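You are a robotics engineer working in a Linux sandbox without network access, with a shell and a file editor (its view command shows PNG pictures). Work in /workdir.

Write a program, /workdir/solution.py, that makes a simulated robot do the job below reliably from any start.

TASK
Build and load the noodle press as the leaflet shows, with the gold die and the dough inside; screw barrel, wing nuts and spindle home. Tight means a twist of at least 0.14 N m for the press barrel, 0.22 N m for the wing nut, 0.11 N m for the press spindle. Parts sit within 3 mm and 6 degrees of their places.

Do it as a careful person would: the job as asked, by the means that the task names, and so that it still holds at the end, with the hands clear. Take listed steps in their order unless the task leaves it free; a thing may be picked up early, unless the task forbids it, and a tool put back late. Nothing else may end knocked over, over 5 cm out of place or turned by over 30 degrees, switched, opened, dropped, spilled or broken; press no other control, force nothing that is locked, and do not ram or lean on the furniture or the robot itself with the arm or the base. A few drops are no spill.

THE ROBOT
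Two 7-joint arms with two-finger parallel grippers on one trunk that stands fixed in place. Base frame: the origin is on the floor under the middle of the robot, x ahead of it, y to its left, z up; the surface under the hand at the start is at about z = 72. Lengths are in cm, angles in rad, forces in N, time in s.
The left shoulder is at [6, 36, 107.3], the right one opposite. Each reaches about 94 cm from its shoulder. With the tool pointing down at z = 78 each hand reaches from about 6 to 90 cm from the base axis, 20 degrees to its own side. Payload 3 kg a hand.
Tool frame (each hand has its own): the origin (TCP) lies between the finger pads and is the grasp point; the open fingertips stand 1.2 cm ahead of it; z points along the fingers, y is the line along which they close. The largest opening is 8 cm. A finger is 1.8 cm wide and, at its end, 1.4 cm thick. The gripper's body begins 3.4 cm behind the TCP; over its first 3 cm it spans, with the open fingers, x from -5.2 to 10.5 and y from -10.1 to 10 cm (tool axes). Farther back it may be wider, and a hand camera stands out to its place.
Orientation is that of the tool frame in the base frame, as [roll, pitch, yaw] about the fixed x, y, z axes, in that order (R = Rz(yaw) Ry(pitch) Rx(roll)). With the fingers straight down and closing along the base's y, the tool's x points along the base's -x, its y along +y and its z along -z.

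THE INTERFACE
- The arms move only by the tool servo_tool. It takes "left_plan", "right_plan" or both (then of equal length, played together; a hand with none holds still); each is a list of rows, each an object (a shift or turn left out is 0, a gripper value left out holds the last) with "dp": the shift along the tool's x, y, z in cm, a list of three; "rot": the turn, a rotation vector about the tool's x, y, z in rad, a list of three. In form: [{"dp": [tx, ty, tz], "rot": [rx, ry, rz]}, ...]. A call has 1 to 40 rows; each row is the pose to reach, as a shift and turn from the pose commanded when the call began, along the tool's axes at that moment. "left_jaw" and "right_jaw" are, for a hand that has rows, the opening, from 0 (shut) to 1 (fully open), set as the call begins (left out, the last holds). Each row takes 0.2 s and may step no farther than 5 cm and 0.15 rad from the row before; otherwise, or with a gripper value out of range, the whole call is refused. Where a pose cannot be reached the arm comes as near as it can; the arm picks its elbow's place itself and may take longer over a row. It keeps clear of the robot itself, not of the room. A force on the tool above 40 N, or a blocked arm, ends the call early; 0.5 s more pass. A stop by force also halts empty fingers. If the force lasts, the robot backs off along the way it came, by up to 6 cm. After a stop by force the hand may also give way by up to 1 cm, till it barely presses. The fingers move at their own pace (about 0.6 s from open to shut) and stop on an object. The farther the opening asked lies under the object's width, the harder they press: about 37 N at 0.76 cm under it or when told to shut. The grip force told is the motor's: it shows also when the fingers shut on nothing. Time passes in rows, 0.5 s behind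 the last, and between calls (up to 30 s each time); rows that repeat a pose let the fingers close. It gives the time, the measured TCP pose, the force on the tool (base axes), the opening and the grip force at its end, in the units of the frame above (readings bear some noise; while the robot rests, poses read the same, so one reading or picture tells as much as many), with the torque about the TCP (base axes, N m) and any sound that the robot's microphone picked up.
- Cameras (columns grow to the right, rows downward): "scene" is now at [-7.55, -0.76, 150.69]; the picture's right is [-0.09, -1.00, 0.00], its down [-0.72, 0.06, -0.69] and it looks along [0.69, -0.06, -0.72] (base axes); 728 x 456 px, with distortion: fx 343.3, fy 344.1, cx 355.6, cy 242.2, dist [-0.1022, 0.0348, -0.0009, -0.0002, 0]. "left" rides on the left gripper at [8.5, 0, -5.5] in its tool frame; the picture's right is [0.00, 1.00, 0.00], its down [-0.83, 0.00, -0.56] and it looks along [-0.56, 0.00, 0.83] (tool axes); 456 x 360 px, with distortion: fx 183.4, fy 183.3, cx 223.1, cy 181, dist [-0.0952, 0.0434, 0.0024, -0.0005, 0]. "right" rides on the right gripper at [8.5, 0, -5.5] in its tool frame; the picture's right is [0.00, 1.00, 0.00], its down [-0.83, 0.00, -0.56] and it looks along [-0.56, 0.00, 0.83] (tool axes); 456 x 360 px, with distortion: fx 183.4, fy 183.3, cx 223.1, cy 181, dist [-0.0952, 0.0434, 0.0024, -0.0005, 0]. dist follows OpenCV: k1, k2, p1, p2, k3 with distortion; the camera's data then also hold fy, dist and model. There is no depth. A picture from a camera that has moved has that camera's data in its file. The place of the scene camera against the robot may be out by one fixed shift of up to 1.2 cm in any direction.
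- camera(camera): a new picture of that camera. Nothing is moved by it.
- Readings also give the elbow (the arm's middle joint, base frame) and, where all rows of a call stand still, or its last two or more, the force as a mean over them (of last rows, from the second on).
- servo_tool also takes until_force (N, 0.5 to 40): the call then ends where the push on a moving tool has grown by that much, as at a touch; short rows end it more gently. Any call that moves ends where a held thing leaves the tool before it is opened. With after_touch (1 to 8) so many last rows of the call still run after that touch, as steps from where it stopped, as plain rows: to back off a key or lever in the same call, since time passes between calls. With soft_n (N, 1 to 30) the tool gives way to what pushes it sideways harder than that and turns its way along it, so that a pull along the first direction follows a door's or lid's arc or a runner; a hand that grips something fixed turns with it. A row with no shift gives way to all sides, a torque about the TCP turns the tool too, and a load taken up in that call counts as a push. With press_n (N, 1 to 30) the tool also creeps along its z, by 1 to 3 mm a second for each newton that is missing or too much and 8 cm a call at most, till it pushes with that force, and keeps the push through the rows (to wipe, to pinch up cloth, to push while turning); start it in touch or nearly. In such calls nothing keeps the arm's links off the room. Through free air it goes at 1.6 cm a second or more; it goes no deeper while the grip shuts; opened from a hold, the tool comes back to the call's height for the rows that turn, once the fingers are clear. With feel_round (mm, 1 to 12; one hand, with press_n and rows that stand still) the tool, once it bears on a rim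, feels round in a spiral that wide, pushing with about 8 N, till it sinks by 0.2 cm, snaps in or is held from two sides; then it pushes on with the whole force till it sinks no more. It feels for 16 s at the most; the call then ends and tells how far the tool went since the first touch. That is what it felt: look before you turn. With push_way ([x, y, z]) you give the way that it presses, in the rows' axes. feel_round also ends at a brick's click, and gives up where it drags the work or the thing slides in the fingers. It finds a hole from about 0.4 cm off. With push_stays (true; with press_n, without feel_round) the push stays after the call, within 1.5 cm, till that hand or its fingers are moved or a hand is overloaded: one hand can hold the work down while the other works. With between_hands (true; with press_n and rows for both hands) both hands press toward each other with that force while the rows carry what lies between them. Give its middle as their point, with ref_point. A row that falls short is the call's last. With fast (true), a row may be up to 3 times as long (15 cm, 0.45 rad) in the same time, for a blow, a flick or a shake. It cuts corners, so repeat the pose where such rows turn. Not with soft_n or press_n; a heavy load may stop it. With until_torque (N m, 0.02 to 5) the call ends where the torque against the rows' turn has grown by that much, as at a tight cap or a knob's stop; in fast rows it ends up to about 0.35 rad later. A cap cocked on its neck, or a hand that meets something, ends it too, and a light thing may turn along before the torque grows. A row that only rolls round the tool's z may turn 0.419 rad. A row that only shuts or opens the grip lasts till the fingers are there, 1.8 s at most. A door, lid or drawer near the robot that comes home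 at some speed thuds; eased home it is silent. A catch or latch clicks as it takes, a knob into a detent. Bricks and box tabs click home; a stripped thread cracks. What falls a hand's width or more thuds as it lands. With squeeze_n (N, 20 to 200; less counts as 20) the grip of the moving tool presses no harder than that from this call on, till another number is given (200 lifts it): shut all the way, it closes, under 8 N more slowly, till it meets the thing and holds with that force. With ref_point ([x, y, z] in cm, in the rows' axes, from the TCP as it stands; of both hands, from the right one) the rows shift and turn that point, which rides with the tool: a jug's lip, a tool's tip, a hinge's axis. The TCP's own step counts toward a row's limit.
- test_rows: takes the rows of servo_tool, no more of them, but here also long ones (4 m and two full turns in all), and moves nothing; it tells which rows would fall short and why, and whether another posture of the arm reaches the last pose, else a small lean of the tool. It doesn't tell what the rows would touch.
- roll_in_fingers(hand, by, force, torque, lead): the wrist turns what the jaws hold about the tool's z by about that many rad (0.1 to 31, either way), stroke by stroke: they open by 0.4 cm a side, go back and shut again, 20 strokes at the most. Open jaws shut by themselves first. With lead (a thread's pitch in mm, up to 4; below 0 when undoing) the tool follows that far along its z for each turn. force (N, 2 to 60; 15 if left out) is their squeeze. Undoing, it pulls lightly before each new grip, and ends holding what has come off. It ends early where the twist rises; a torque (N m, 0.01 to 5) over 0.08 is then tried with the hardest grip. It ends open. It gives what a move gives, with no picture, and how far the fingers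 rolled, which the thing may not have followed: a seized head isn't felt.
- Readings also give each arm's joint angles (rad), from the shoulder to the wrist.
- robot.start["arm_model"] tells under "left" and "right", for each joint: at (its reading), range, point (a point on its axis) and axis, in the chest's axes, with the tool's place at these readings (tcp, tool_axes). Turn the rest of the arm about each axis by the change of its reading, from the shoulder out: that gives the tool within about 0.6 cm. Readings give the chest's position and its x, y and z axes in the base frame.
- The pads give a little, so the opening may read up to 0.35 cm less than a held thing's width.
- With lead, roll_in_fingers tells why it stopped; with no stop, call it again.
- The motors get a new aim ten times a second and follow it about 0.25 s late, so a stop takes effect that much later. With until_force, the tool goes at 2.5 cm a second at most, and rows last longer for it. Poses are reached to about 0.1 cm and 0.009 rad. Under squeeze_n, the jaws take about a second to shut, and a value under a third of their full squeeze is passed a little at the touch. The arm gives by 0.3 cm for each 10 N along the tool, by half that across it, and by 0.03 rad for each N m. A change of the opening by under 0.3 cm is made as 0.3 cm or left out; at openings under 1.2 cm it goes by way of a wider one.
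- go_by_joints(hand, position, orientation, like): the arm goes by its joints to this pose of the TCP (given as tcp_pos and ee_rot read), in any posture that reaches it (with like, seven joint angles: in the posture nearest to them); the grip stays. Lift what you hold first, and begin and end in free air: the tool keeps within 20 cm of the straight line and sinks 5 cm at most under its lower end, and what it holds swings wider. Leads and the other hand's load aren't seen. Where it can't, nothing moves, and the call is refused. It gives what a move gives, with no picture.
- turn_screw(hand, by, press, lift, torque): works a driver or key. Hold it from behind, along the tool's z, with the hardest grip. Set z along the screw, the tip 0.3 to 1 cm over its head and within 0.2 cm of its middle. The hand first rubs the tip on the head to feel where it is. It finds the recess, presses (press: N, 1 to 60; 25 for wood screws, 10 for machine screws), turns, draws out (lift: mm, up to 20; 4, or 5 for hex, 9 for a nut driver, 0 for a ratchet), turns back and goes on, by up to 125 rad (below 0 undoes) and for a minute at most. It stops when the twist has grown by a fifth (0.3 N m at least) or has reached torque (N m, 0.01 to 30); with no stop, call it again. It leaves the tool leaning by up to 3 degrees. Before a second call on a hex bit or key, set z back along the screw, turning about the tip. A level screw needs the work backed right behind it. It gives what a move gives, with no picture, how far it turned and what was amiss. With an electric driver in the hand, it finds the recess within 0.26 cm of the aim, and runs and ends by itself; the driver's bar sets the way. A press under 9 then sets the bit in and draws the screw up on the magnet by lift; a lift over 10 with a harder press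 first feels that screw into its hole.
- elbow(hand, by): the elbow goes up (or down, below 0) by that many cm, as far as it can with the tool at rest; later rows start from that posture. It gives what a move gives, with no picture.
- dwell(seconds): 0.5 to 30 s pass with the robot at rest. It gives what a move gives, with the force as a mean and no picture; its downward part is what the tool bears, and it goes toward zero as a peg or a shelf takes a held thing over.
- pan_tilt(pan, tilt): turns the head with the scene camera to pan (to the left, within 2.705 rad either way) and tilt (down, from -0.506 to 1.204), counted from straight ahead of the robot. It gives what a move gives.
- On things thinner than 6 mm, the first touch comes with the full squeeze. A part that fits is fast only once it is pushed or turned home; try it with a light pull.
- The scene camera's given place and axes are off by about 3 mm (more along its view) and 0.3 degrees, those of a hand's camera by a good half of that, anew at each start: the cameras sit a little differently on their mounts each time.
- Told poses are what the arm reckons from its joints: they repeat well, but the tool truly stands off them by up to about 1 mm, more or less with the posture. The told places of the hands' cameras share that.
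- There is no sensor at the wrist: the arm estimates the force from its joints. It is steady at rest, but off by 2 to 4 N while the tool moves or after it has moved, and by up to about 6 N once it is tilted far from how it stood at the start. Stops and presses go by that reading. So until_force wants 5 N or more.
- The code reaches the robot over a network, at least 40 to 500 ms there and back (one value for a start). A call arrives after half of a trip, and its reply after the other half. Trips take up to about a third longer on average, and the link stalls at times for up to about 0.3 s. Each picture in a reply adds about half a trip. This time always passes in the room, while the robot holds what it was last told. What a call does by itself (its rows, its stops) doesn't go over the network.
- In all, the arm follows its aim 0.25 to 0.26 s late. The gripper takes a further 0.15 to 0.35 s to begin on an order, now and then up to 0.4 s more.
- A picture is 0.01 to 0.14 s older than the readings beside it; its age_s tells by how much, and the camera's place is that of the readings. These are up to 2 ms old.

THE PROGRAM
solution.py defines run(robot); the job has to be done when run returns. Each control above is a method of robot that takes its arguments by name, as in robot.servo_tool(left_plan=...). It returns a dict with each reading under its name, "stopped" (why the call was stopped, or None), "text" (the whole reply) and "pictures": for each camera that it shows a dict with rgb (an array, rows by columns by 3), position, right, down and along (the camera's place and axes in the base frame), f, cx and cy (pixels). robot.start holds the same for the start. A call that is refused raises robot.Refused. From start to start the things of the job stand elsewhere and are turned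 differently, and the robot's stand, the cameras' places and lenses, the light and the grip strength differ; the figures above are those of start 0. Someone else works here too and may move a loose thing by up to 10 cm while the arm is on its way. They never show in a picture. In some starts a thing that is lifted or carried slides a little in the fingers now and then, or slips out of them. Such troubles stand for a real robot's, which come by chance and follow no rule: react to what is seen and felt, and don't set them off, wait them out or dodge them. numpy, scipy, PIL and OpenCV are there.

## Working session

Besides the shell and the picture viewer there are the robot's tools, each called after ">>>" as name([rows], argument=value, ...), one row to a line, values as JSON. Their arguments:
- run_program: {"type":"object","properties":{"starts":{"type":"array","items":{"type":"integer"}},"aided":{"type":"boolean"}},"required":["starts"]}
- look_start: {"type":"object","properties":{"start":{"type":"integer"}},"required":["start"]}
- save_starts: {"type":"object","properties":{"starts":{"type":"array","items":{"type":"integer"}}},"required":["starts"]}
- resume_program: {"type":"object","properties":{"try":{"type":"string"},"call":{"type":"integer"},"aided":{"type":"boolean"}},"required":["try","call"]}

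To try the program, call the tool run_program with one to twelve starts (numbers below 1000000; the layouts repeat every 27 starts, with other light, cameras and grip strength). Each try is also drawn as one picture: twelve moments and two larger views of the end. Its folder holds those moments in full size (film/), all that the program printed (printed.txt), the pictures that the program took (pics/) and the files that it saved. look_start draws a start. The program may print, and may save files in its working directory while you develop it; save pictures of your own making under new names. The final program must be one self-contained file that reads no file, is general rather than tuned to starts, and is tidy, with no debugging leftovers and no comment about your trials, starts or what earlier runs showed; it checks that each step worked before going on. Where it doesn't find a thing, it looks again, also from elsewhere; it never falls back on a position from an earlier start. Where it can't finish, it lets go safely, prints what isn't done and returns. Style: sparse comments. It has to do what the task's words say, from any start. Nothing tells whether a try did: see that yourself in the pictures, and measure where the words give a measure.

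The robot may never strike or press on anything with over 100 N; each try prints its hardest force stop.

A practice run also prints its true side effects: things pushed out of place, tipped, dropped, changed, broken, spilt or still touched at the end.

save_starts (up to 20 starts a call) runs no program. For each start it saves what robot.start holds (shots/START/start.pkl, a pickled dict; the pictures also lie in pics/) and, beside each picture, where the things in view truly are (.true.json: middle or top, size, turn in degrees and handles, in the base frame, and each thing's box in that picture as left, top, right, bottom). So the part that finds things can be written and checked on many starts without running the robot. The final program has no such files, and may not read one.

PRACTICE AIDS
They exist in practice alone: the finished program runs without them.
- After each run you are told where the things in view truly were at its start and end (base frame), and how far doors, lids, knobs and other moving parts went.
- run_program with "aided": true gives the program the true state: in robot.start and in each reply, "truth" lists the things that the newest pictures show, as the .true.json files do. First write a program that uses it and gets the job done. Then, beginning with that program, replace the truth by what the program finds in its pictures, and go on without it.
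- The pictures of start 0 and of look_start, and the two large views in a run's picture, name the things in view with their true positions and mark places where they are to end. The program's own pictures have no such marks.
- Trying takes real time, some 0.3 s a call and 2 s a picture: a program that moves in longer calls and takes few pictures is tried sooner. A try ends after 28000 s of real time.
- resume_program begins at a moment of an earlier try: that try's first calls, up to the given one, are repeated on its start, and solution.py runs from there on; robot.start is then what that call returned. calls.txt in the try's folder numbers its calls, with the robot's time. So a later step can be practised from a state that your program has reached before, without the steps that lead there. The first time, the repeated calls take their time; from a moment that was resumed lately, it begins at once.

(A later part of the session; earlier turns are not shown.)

```bash
cd /workdir; cat src/30_body.py src/40_planning.py
```

```text
# ---------------------------------------------------------------- the arm's reach and bulk

SIDES = {'right': 1, 'left': -1}
UPPER_ARM, FOREARM, WRIST_OFFSET, WRIST_BACK = 32.66, 39.28, 8.8, 20.7
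ROLL_RANGE = (-3.45, 1.9)
TIP = 1.25
PALM = np.array([(0, y, z, r) for y in np.linspace(-8.3, 8.3, 9) for z, r in ((-5.3, 2.0), (-8.0, 2.3))]
                + [(x, y, -4.3, 0.9) for x in (-1, 1) for y in (-9.2, 9.2)]
                + [(-3.7, 0, -6, 2), (9.4, 0, -6.2, 1.9), (3.5, 0, -8.8, 1), (5.3, 0, -8, 1), (7.1, 0, -7.2, 1)]
                + [(0, 0, z, 4.6) for z in (-13, -16.5, -20.5, -25)] + [(0, y, -12.7, 2.6) for y in (-6.5, 6.5)])
FINGER = np.array([(x, y, z, 0.45) for x in (-0.45, 0.45) for y in (0.45, 0.95) for z in (0.8, 0.0)]
                  + [(0, 1.1, -1.2, 0.95), (0, 1.6, -2.5, 1.05)])
TIPS = np.array([(x, y, TIP, 0) for x in (-0.9, 0.9) for y in (0, 1.4)])


def paired(balls, opening):
    """Both fingers' balls at each opening."""
    one = balls + np.multiply.outer(np.asarray(opening) / 2, [0, 1, 0, 0])[..., None, :]
    return np.concatenate([one, one * [1, -1, 1, 1]], -2)


def placed(T, balls):
    centres = carry(T, balls[..., :3])
    return np.concatenate([centres, np.broadcast_to(balls[..., 3:], centres.shape[:-1] + (1,))], -1)


def posture(hand, T):
    """For tool poses: the reach to spare, the last joint's angle and the balls of wrist and forearm."""
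    side = SIDES[hand]
    shoulder = np.array([6, -36 * side, 107.3])
    x, z = T[..., :3, 0], T[..., :3, 2]
    joint = T[..., :3, 3] - WRIST_BACK * z
    back = unit(across(shoulder - joint, z))
    for settled in (False, True):
        wrist = joint + WRIST_OFFSET * back
        span, line = norm(wrist - shoulder), unit(wrist - shoulder)
        bend = np.arccos(np.clip((span ** 2 + FOREARM ** 2 - UPPER_ARM ** 2) / (2 * span * FOREARM), -1, 1)) + 0.21
        forearm = np.cos(bend)[..., None] * line - np.sin(bend)[..., None] * unit(across(Z, line))
        if not settled:
            back = -unit(across(forearm + line, z))
    in_plane = np.hypot(dot(line, back), dot(line, z))
    pitch = np.arctan2(-dot(line, back), dot(line, z)) - np.arccos(np.clip(np.cos(bend) / in_plane, -1, 1))
    roll = wrap(side * np.arctan2(dot(np.cross(back, x), z), dot(back, x)) + 0.785) - 0.785
    spare = np.minimum.reduce([UPPER_ARM + FOREARM - 0.15 - span, 10 * (pitch + 0.45),
                               10 * (roll - ROLL_RANGE[0]), 10 * (ROLL_RANGE[1] - roll)])
    inner = side * np.cross(z, back)
    links = [(wrist - b * back + i * inner - f * forearm, r) for b, i, f, r in (
        (4.4, 0, 0, 5.0), (0, 0, 0, 5.4), (0, 4, 0, 5.6), (0, 8, 0, 5.2), (0, 8.5, 6, 3.6), (0, 8.5, 11, 3.4),
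        (0, 6, 17, 4.4), (0, 0, 23, 6.2), (0, 0, 31, 6.2))]
    doubt = np.clip(0.9 / np.sin(np.abs(pitch).clip(0.15, 1.5)) - 0.9, 0, 4)  # a nearly straight wrist may swivel
    balls = np.stack([np.concatenate([c, (r + doubt)[..., None]], -1) for c, r in links], -2)
    return spare, roll, balls


# ---------------------------------------------------------------- choosing grasps and resting places

FIXED = ('board', 'rails', 'block', 'leaflet', 'stand')
ROUND = ('cup', 'die', 'barrel', 'dough', 'piston', 'spindle')
BARS = ('bridge', 'yoke')
FLOORS = ('board', 'stand')
PLATE = np.array([10, 5.5])
STAND_LEEWAY = 4.3
STAND_CREEP = 0.13  # how far the stand may turn along when the barrel is tightened
SEAT_HEIGHT = {'cup': 2.8, 'bridge': 7.4, 'die': 8.1, 'barrel': 10.5, 'dough': 10.2, 'piston': 13.3, 'yoke': 16.2,
               'nut': 17.85, 'spindle': 18.0}

# axis: the part's axis along which the fingers close (None: across a round part); rise: the TCP above the anchor
# pinch: one finger goes into the part; frail: the part is only wedged, and not to be carried far
Hold = namedtuple('Hold', 'axis anchor rise width opening use cost pinch frail', defaults=('', 0, False, False))
STANDING_HOLDS = {
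    'cup': [Hold(None, (0, 0, 0), 1.0, 5.5, 7.4, 'seat')],
    'bridge': [Hold(Y, (x, 0, 0), 0.6, 5.8, 7.6, '', abs(x)) for x in (0, -2.5, 2.5, -4.5, 4.5)]
    + [Hold(Y, (0, y, 0), 0.65, 1.75, 2.5, 'seat', 0, True) for y in (-2.03, 2.03)],
    'die': [Hold(None, (0, 0, 0), 1.05, 3.6, 5.2, 'seat')],
    'barrel': [Hold(None, (0, 0, 0), 2.3, 4.0, 6.0, 'seat'), Hold(None, (0, 0, 0), 2.8, 5.3, 7.0, '', 9)],
    'dough': [Hold(None, (0, 0, 0), 0.8, 2.78, 4.6, 'seat')],
    'piston': [Hold(None, (0, 0, 0), 1.5, 1.68, 3.6, 'seat'), Hold(None, (0, 0, 0), 0.0, 3.2, 4.8, '', 4)],
    'yoke': [Hold(Y, (x, 0, 0), 0.8, 3.0, 4.6, 'seat' if abs(x) < 3 else '', abs(x)) for x in (0, -2.5, 2.5, -5, 5, -7, 7)],
    'nut': [Hold(X, (0, 0, 0), 0.85, 3.8, 5.2, 'seat')],
    'spindle': [Hold(None, (0, 0, 2.35), 0.45, 4.2, 6.2, 'seat')],
}
LYING_HOLDS = {
    'cup': [Hold(None, (0, 0, 0.6), 0.2, 5.3, 7.4, 'tip')],
    'bridge': [Hold(Z, (x, 0, -0.3), 2.0, 1.0, 3.0) for x in (-3.5, 3.5)],
    'die': [Hold(None, (0, 0, 0.3), 0.2, 3.6, 5.2, 'tip')],
    'barrel': [Hold(None, (0, 0, 1.2), 0.2, 4.0, 6.2, 'tip')],
    'dough': [Hold(None, (0, 0, 0.4), 0.1, 2.78, 4.6, 'tip')],
    'piston': [Hold(None, (0, 0, 1.0), 0.1, 1.68, 3.8, 'tip'), Hold(None, (0, 0, -0.7), 0.2, 3.2, 4.8, '', 2)],
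    'yoke': [Hold(Z, (0, 0, 0), 1.0, 1.2, 3.2)],
    'nut': [Hold(Z, (0, 0, -0.25), 0.0, 1.56, 4.0), Hold(X, (0, 0, 0.75), 0.0, 3.7, 5.2, 'tip', 3, frail=True)],
    'spindle': [Hold(None, (0, 0, 2.45), 0.1, 4.2, 6.2, 'tip', 1), Hold(None, (0, 0, 0.3), 0.4, 1.0, 3.4),
                Hold(Z, (0, 0, 2.35), 1.95, 1.6, 3.8, '', 6)],
}
UPENDED_HOLDS = {
    'cup': [Hold(None, (0, 0, -0.8), 0.2, 5.2, 7.4, 'tip')],
    'barrel': [Hold(None, (0, 0, -2.1), 0.1, 5.3, 7.2, 'tip')],
    'piston': [Hold(None, (0, 0, -0.9), 0.1, 3.2, 4.8, 'tip')],
    'nut': [Hold(X, (0, 0, 0.55), 0.3, 3.8, 5.2, 'tip')],
    'spindle': [Hold(None, (0, 0, -0.6), 0.0, 1.0, 3.4, 'tip')],
}
Grasp = namedtuple('Grasp', 'hand T hold opening in_hand cost')
Move = namedtuple('Move', 'grasp place cost')


def standing(part):
    return abs(part.up[2]) > 0.7


def upended(part):
    return part.up[2] < -0.7


def on_both_wings(part):
    return bool(part.kind == 'nut' and -0.7 <= part.up[2] < -0.35)


def holds(part):
    return (UPENDED_HOLDS if upended(part) else STANDING_HOLDS if standing(part) else LYING_HOLDS).get(part.kind, [])


def topside(part):
    return part.T[:3, 2] * np.sign(part.up[2]) if standing(part) else Z


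def floor_height(points, world, kinds=FLOORS):
    """The height of the table, board or stand base under each point."""
    height = np.full(points.shape[:-1], TABLE)
    for thing in (t for t in world if t.kind in kinds):
        for plate in thing.shape.solids[:1 + (thing.kind == 'rails')]:
            local = carry(plate.to_local @ inv(thing.T), points)
            top = carry(thing.T, plate.corners)[:, 2].max()
            height = np.where((np.abs(local[..., :2]) < plate.half[:2] + 0.1).all(-1), np.maximum(height, top), height)
    return height


def tip_room(T, opening, shut, world):
    """How far the fingertips stay above the floor and the rails as they shut."""
    tips = np.concatenate([placed(T, paired(TIPS, o))[..., :3] for o in np.linspace(opening, shut, 3)], -2)
    return (tips[..., 2] - floor_height(tips, world, (*FLOORS, 'rails'))).min(-1)


def bulk(hand, T):
    spare, _, arm = posture(hand, T)
    return spare, np.concatenate([placed(T, PALM), arm], -2)


def room(balls, world):
    """Clearance from the things and the table."""
    return np.minimum(clearance(balls, world), (balls[..., 2] - balls[..., 3]).min(-1) - TABLE)


def strain(hand, T, opening, world, shut=None):
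    """How awkward each tool pose is; infinite where it is out of reach or touches something, open or while shutting."""
    cost = np.full(len(T), np.inf)
    spare, balls = bulk(hand, T)
    ok = np.flatnonzero(spare > 0)
    if len(ok):
        gap = room(balls[ok], world)
        wide = np.broadcast_to(opening, len(T))[ok]
        fingers = [paired(FINGER, o) for o in ([wide] if shut is None else np.linspace(wide, shut, 3))]
        play = clearance(placed(T[ok], np.concatenate(fingers, -2)), [t for t in world if t.kind != 'board'])
        cost[ok] = np.where((gap < 0.3) | (play < 0.05), np.inf,
                            5 * (1.5 - gap).clip(0) + 25 * (0.8 - gap).clip(0) + 12 * (0.6 - play).clip(0)
                            + 2 * (2 - spare[ok]).clip(0))
    return cost


def grasp_poses(part, hold, pitches, turn_step, twists=(0,), backs=(0,)):
    """Tool poses for one hold, with the twist of the fingers against the part, the pitch and the shortfall."""
    axis, upward = part.T[:3, 2], topside(part)
    if hold.axis is None and standing(part):
        closings, twists = unit(across(level(np.arange(0, 2 * np.pi - 0.01, turn_step)), upward)), (0,)
    else:
        along = np.cross(Z, axis) if hold.axis is None else part.T[:3, :3] @ hold.axis
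        closings = np.outer([1, -1], unit(across(along, upward)))
    index, twist, pitch, back = (a.ravel() for a in np.meshgrid(range(len(closings)), twists, pitches, backs))
    y = np.einsum('nij,nj->ni', turn(np.outer(twist, Z)), closings[index])
    z = np.einsum('nij,nj->ni', turn(y * pitch[:, None]), -unit(across(Z, y)))
    p = carry(part.T, np.array([hold.anchor], float)) + hold.rise * upward - back[:, None] * unit(across(z, Z))
    return pose(p, np.stack([np.cross(y, z), y, z], -1)), twist, pitch, back


def gripped(part, hold, T, twist):
    """The part's pose once the shutting fingers have squared it up. An upended part's y is counted toward the hand."""
    anchor, axis = carry(part.T, np.array([hold.anchor], float))[0], part.T[:3, 2]
    squared = swing(axis, T[:3, 1] * np.sign(axis @ T[:3, 1])) if hold.axis is Z and part.kind == 'nut' else twist * Z
    held = pose(anchor, turn(squared)) @ pose(-anchor) @ part.T
    x, y, _ = -T[:3, 2] @ held[:3, :3]
    return held @ spin(-np.arctan2(x, y) * (upended(part) and np.hypot(x, y) > 0.1))


def grasps(part, world, hands, use=None, fine=False, most=40):
    """The workable grasps of a part, best first. With use, only those for seating it or for tipping it."""
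    found = []
    for hold in holds(part):
        if hold.use != use and (use or hold.pinch):
            continue
        slopes = np.array([28, 35, 42] if upended(part) else [43, 47, 51])
        pitches = np.radians([0] if use == 'seat' else np.r_[-slopes, slopes] if use else np.arange(-50, 51, 2.5 if fine else 12.5))
        twists = np.radians(np.arange(-45, 46, 3)) if fine and part.kind in ('nut', 'spindle') else (0,)
        T, twist, pitch, back = grasp_poses(part, hold, pitches, np.radians(3 if fine else 15), twists,
                                            (0, 0.5) if fine else (0,))
        opening = np.minimum(hold.opening + 1.5 * np.abs(twist), 8)
        lift = (0.08 - tip_room(T, opening, hold.width, world)).clip(0)
        T[:, 2, 3] += lift
        anchor = carry(part.T, np.array([hold.anchor], float))[0]
        lowest_tip = dot(placed(T, paired(TIPS, hold.width))[..., :3] - anchor, topside(part)).min(-1)
        too_high = (lowest_tip - max(0, hold.rise - 1.1) + 0.3).clip(0)
        base = hold.cost + (4 * np.abs(pitch) + 6 * hold.frail) * (not use) + 14 * np.abs(twist) + 8 * back + 3 * lift + 15 * too_high
        base += 0 if hold.axis is None or standing(part) else 20 * max(0, abs(part.up @ hold.axis) - 0.35)
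        for tried in part.tried_grasps:
            base += 7 * (np.abs(T[:, :3, 1] @ tried[:3, 1]) > 0.93) * (T[:, :3, 2] @ tried[:3, 2] > 0.95) * (
                norm(T[:, :3, 3] - tried[:3, 3]) < 1.5)
        keep = np.flatnonzero((too_high < 0.55) & ((use != 'tip' or upended(part)) | (T[:, :3, 2] @ part.T[:3, 2] < 0)))
        for hand in hands:
            cost = base[keep] + strain(hand, T[keep], opening[keep], world, hold.width)
            order = np.argsort(cost)[:min(most, np.isfinite(cost).sum())]
            if not len(order):
                continue
            way = shifted(T[keep[order], None], np.outer([0, 1.2, 2.5, 5], Z))
            wide = np.repeat(opening[keep[order], None], 4, 1)
            free = np.isfinite(strain(hand, way.reshape(-1, 4, 4), wide.ravel(), world)).reshape(-1, 4)
            free &= clearance(placed(way, PALM), [part]) > 0.1
            free &= hold.pinch | (clearance(placed(way, paired(FINGER, wide)), [part]) > -0.1)
            for i in order[free.all(1)]:
                k = keep[i]
                found.append(Grasp(hand, T[k], hold, opening[k], inv(T[k]) @ gripped(part, hold, T[k], twist[k]), cost[i]))
    return sorted(found, key=lambda g: g.cost)


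def any_grasps(part, world):
    found = grasps(part, world, SIDES)
    if not found or found[0].cost > 12:
        found = sorted(found + grasps(part, world, SIDES, fine=True), key=lambda g: g.cost)
    return found


def seats(kind, stand, stud=0.0):
    """The poses in which a part sits right on the stand."""
    turns = np.array([0, np.pi]) if kind in BARS else np.arange(48) * np.pi / 24
    return stand.T @ pose([stud, 0, SEAT_HEIGHT[kind]]) @ spin(turns)


def finished_press(stand):
    return [Thing(kind, seats(kind, stand)[0]) for kind in ('cup', 'bridge', 'barrel', 'yoke')]


def seat_strain(hand, in_hand, width, targets, world):
    """How awkward it is to bring the held part down to each target, as far as the fingers go."""
    T = targets @ inv(in_hand)
    things = [t for t in world if t.kind not in ('cup', 'die', 'barrel', 'dough', 'piston') or norm(t.p - targets[0, :3, 3]) > 8]
    rise = np.clip(95 - T[0, 2, 3], 1, 9)
    return np.max([strain(hand, shifted(T, h * Z), width + 0.8, things) for h in (0.7, rise / 2, rise)], 0)


def seating_hands(kind, targets, world):
    """The hands that can best seat this kind of part."""
    sample = Thing(kind, targets[0])
    costs = dict.fromkeys(SIDES, np.inf)
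    for hold, hand in itertools.product([h for h in STANDING_HOLDS[kind] if h.use == 'seat'], SIDES):
        for T in grasp_poses(sample, hold, [0], np.pi)[0]:
            costs[hand] = min(costs[hand], seat_strain(hand, inv(T) @ sample.T, hold.width, targets, world).min())
    if not np.isfinite(min(costs.values())):
        raise Trouble(f'no hand reaches the place of the {kind}')
    return [hand for hand in SIDES if costs[hand] < min(costs.values()) + 3]


def resting_poses(part, world, up):
    """Where the part could be put down with this axis of its own upward, and a cost for each pose."""
    headings, R, upright = spin(np.arange(24) * np.pi / 12), turn(swing(up, Z)), up[2] == 1
    R = R if upright else spin(heading(part.T @ pose(R=R.T)))[:3, :3] @ R
    if part.kind == 'spindle' and upright:
        block = next(t for t in world if t.kind == 'block')
        return shifted(headings @ pose(R=R), block.p + 4.0 * Z), np.zeros(24)
    board = next(t for t in world if t.kind == 'board')
    others = [t for t in world if t is not board]
    grid = np.array([(x, y, 0) for x in np.arange(-29, 29.1, 1.45) for y in np.arange(-12.5, 7, 1.3)])
    spots = carry(board.T, grid) - (part.shape.corners @ R.T)[:, 2].min() * Z
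    spots = spots[clearance(np.c_[spots, np.full(len(spots), 2.0)][:, None], others) > 0]
    poses = shifted(headings @ pose(R=R), spots[:, None])
    hull = part.shape.hull[::2]
    outline = carry(poses[:, :1] if part.kind in ROUND and upright else poses, hull[(hull @ R.T)[:, 2] < 1.5])
    edge = (board.shape.solids[0].half[:2] - np.abs(carry(inv(board.T), outline))[..., :2]).min((-1, -2))
    gap = clearance(np.concatenate([outline, np.full(outline.shape[:-1] + (1,), 2.4)], -1), others) + 2
    overhang = 3.5 if part.kind in BARS else -0.8
    cost = np.where((gap < 0.4) | (edge < -overhang), np.inf,
                    3 * (2.4 - gap).clip(0) + 0.4 * (5 - gap) + 2 * (1.5 - edge).clip(0) + 0.3 * (4 - edge).clip(0))
    cost = np.broadcast_to(cost + 0.08 * norm(spots - part.p)[:, None], poses.shape[:2])
    return poses[np.isfinite(cost)], cost[np.isfinite(cost)]


def following_grasps(kind, T, use, world):
    """The grasps for this use on a part resting at T, in the part's frame, with their openings."""
    sample, found = Thing(kind, T), []
    for hold in holds(sample):
        if hold.use == use and hold.anchor[0] == 0:
            G = grasp_poses(sample, hold, np.radians([-47, 47] if use == 'tip' else [0]), np.pi / 2)[0]
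            G[:, 2, 3] += (0.08 - tip_room(G, hold.width, hold.width, [t for t in world if t.kind == 'board'])).clip(0)
            found += [(inv(T) @ g, hold.opening) for g in G
                      if use == 'seat' or g[2, 0] > 0 and (upended(sample) or g[:3, 2] @ T[:3, 2] < 0)]
    return found


def place_strain(grasp, poses, world, slants):
    """Tool poses that put the held part down, if need be slanted toward how it was taken, and how awkward each is."""
    cost, best = np.full(len(poses), np.inf), poses.copy()
    level_poses, centre = poses @ inv(grasp.in_hand), poses[:, :3, 3]
    lean = swing(level_poses[:, :3, 2], -Z)
    for slant in slants:
        T = pose(centre + 0.7 * slant * Z, turn(unit(lean) * slant)) @ pose(-centre) @ level_poses
        drop = (0.03 - tip_room(T, grasp.opening, grasp.hold.width, world)).clip(0)
        T[:, 2, 3] += drop
        here = strain(grasp.hand, T, grasp.opening, world, grasp.hold.width) + 16 * slant + np.where(drop > 0.7, np.inf, 10 * drop)
        best[here < cost], cost = T[here < cost], np.minimum(cost, here)
        if np.min(cost) < 2:
            break
    return best, cost + 3 * norm(lean)


def plan_move(part, world, options, up, follow=None, future=()):
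    """The best way to put the part down elsewhere. follow: the hands and the use of the grasp that is to come next."""
    later, upright = [*world, *future], up[2] == 1
    poses, base = resting_poses(part, later, up) if options else ([], None)
    if not len(poses):
        return None
    nexts = list(itertools.product(follow[0], following_grasps(part.kind, poses[0], follow[1], world))) if follow else []
    if nexts:
        near = np.any([posture(hand, poses @ G)[0] > 0.5 for hand, (G, _) in nexts], 0)
        poses, base = poses[near], base[near]
    slants = (0, 0.13, 0.26) if upright and part.kind != 'spindle' or up @ part.up < 0.5 and not upright else (0,)
    best, tried, after = None, [], np.full(len(poses), np.nan if nexts else 0.0)
    for grasp in options:
        if not len(poses) or len(tried) >= 10 or best and (grasp.cost > best.cost - 4 or len(tried) >= 4):
            break
        if any(g.hand == grasp.hand and g.hold is grasp.hold and g.T[2, :3] @ grasp.T[2, :3] > 0.995
               and (part.kind in ROUND and standing(part) or g.T[:3, 1] @ grasp.T[:3, 1] > 0.9) for g in tried):
            continue
        tried.append(grasp)
        spare, roll, _ = posture(grasp.hand, poses @ inv(grasp.in_hand))
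        cost = grasp.cost + base + 0.8 * np.abs(roll - posture(grasp.hand, grasp.T)[1])
        if grasp.hold.frail:
            cost += (2.5 if upright else 0.3) * (norm(poses[:, :3, 3] - part.p) - 1.5).clip(0) + 3 * max(0, TABLE_EDGE + 5.5 - part.p[0])
        order = np.flatnonzero(spare > -1)[np.argsort(cost[spare > -1])][:1500]
        for batch in np.split(order, range(150, len(order), 300)):
            if not len(batch) or best and cost[batch[0]] > best.cost - 4:
                break
            new = batch[np.isnan(after[batch])]
            if len(new):
                after[new] = np.min([strain(hand, poses[new] @ G, opening, later) for hand, (G, opening) in nexts], 0)
            batch = batch[np.isfinite(after[batch])]
            if len(batch):
                T, total = place_strain(grasp, poses[batch], world, slants)
                total += cost[batch] + after[batch]
                if total.min() < (best.cost if best else np.inf):
                    best = Move(grasp, T[total.argmin()], total.min())
    return best


def plan_step(part, world, hands, targets, future=(), leeway=0):
    """The next thing to do with a part: a grasp to seat it (no place), or a move that brings that nearer."""
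    if part.up[2] > 0.997 - 0.0003 * leeway and targets is not None:
        for grasp in grasps(part, world, hands, 'seat')[:12]:
            if grasp.cost < 22 + leeway and np.isfinite(seat_strain(grasp.hand, grasp.in_hand, grasp.hold.width, targets, world)).any():
                return Move(grasp, None, grasp.cost)
    if part.kind in BARS and part.up[2] <= 0.7:
        return None
    if part.kind == 'spindle':
        hands = ['right' if next(t for t in world if t.kind == 'block').p[1] < 0 else 'left']
    if part.up[2] > 0.7:
        ups, use = [Z], 'seat'
    else:
        up, use = (Y, 'tip') if upended(part) else (Z, 'seat')
        move = plan_move(part, world, grasps(part, world, SIDES, 'tip'), up, (hands, use), future)
        if move and move.cost < 30 + leeway:
            return move
        ups, use = [np.array([0.34, 0.94 * np.sign(part.up[1]), 0])] * on_both_wings(part) + [-Z if upended(part) else part.up], 'tip'
    options = any_grasps(part, world)
    moves = (plan_move(part, world, options, up, (next_hands, use), future) for up in ups for next_hands in (hands, list(SIDES)))
    return next(filter(None, moves), None)


def stand_strain(stand):
    """How hard it is for the right hand to work over the stand's middle, and for either hand over its studs."""
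    def spare(hand, x, z):
        return posture(hand, tool(carry(stand.T @ spin(np.array([0, -STAND_CREEP])), np.array([[x, 0, z]]))[:, 0], 0.0))[0]

    studs = min(np.max([spare(hand, x, 21) for hand in SIDES], 0).min() for x in (-POST, POST))
    return 25 * max(0, 1.0 - spare('right', 0, 23.5)[0]) + 25 * max(0, 0.45 - studs)


def displacement(T, home):
    """How far the stand is from its home, as a share of what is allowed."""
    turned = wrap(heading(T) - heading(home), np.pi) - STAND_CREEP / 2
    return max(norm((T - home)[:3, 3]) / STAND_LEEWAY, abs(turned) / 0.33)


def slides(stand, end, steps):
    """The stand's poses while one post is lifted and drawn along each step; its other end trails on the board."""
    post, trail = carry(stand.T, np.array([[end * POST, 0, 0], [-end * PLATE[0], 0, 0]]))
    poses = []
    for share in np.arange(1, 25) / 24:
        ahead = unit(post + share * steps - trail)
        trail = post + share * steps - (POST + PLATE[0]) * ahead
        poses.append(pose(trail + PLATE[0] * ahead) @ spin(np.arctan2(end * ahead[:, 1], end * ahead[:, 0])))
    return np.stack(poses, 1)


def plan_shift(press, home, world, part, may_clear):
    """Plans to slide the stand so that it is in reach and the part can be grasped. Also tells what lies in its way."""
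    stand, board = press[0], next(t for t in world if t.kind == 'board')
    others = [t for t in world if t not in (*press, board)]
    lasting = [t for t in others if t is part or t.kind in (*FIXED, 'ribbon die') or not may_clear]
    options = grasps(part, [board] + [t for t in lasting if t is not part], SIDES, fine=True, most=700) if part else []
    balls, base = np.array([bulk(g.hand, g.T)[1] for g in options]), np.array([g.cost for g in options])

    def gaps(poses):
        return np.array([(np.abs(carry(inv(poses), carry(t.T, t.shape.hull))[..., :2]) - PLATE).max(-1).min() for t in others])

    def misplacement(T):
        astray = displacement(T, home) - 1
        return stand_strain(Thing('stand', T)) + ((astray > 0) * 6 if part else 3 * astray + (astray > 0) * 30 * (1 + astray))

    def hindrance(T):
        gap = clearance(balls, [Thing(t.kind, T @ inv(stand.T) @ t.T) for t in press]) if options else np.zeros(0)
        return np.min(base + 10 * (1.8 - gap).clip(0) + 40 * (1 - gap).clip(0), initial=99) if part else 0

    best, least, first_gaps = None, misplacement(stand.T) + hindrance(stand.T) - 3, gaps(stand.T)
    steps = np.array([(x, y, 0) for x in range(-16, 17, 2) for y in range(-28, 29) if y % 2 == 0 or abs(x) + abs(y) < 10], float)
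    for end in (-1, 1):
        T = tool(carry(stand.T, np.array([[end * POST, 0, 15.2]]))[0], np.arange(24) * np.pi / 12)
        costs, hand = min(((strain(hand, T, 3.2, others) + np.abs(posture(hand, T)[1] + 0.8) * 0.3, hand) for hand in SIDES),
                          key=lambda g: g[0].min())
        grasp = Grasp(hand, T[costs.argmin()], None, 3.2, inv(T[costs.argmin()]) @ stand.T, 0)
        pulls = steps[end * steps @ stand.T[:3, 0] > -1]
        efforts = np.minimum(np.abs(pulls) @ [1.2, 0.4, 0], 4 + 0.2 * norm(pulls))
        for effort, way in sorted(zip(efforts, slides(stand, end, pulls)), key=lambda w: w[0]) if np.isfinite(costs.min()) else ():
            corners = carry(inv(board.T) @ way[-1], stand.shape.solids[0].corners)[:, :2]
            if (np.abs(corners) > board.shape.solids[0].half[:2] + [5, 1]).any() or posture(hand, way @ inv(grasp.in_hand))[0].min() < 0.3:
                continue
            cost = effort + misplacement(way[-1])
            margins = np.minimum(0.6 + 0.03 * norm(way[-1, :3, 3] - stand.p), first_gaps - 0.1)
            in_the_way = list(itertools.compress(others, gaps(way[2::3]) < margins)) if cost < least else []
            cost += sum(np.inf if t in lasting else 5 + 3 * (t.kind in BARS) for t in in_the_way)
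            cost += hindrance(way[-1]) if cost + min(base, default=0) < least else np.inf
            if cost < least:
                best, least = (Move(grasp, way, cost), in_the_way), cost
    return best


def drag_path(hand, hole, board):
    """The shifts that draw a hole toward the hand's shoulder; from behind the board they first go round its end."""
    along, behind, _ = carry(inv(board.T), hole[None])[0]
    half, path = board.shape.solids[0].half, np.zeros((1, 3))
    if behind > half[1] - 1 and abs(along) < half[0] + 12:
        corner = [SIDES[hand] * (half[0] + 14) - along, max(0, half[1] + 1.9 - behind), 0]
        path = np.linspace(0, board.T[:3, :3] @ corner, 12)
    return np.vstack([path, path[-1] + np.outer([2, 4, 6, 8], unit(across([6, -36 * SIDES[hand], 0] - hole - path[-1], Z)))])


def plan_drag(bar, world):
    """Plans to draw a bar nearer with a fingertip in one of its end holes. Returns the hand and the tool's poses."""
    best, least = None, np.inf
    board = next(t for t in world if t.kind == 'board')
    yaw, slope, side = (a.ravel() for a in np.meshgrid(np.arange(24) * np.pi / 12, np.arange(0.4, 0.9, 0.1), (-0.3, 0, 0.3)))
    for hand, hole in itertools.product(SIDES, carry(bar.T, np.array([[-POST, 0, 0.55], [POST, 0, 0.55]]))):
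        path = drag_path(hand, hole, board)
        inward = np.arctan2(-36 * SIDES[hand] - hole[1], 6 - hole[0])
        start = tool(hole, yaw, np.cross(Z, level(inward + side)) * slope[:, None])
        tips = placed(start, paired(TIPS, 0.0))[..., :3]
        heights = np.sort(tips[..., 2], 1)
        start[:, :3, 3] += hole - tips[np.arange(len(tips)), tips[..., 2].argmin(1)]
        cost = sum(strain(hand, shifted(start, step), 0.0, world) for step in (*path, 4 * Z)) / len(path)
        cost += 10 * (0.7 - heights[:, 1] + heights[:, 0]).clip(0) + 3 * slope + 0.1 * norm(path[-1]) + (path[1] @ (bar.p - hole) > 0) * 9
        cost += 30 * (0.3 - clearance(np.c_[hole + path, np.full(len(path), 1.9)], [t for t in world if t is not board])).clip(0)
        if cost.min() < least:
            best, least = (hand, shifted(start[cost.argmin()], path)), cost.min()
    return best
```

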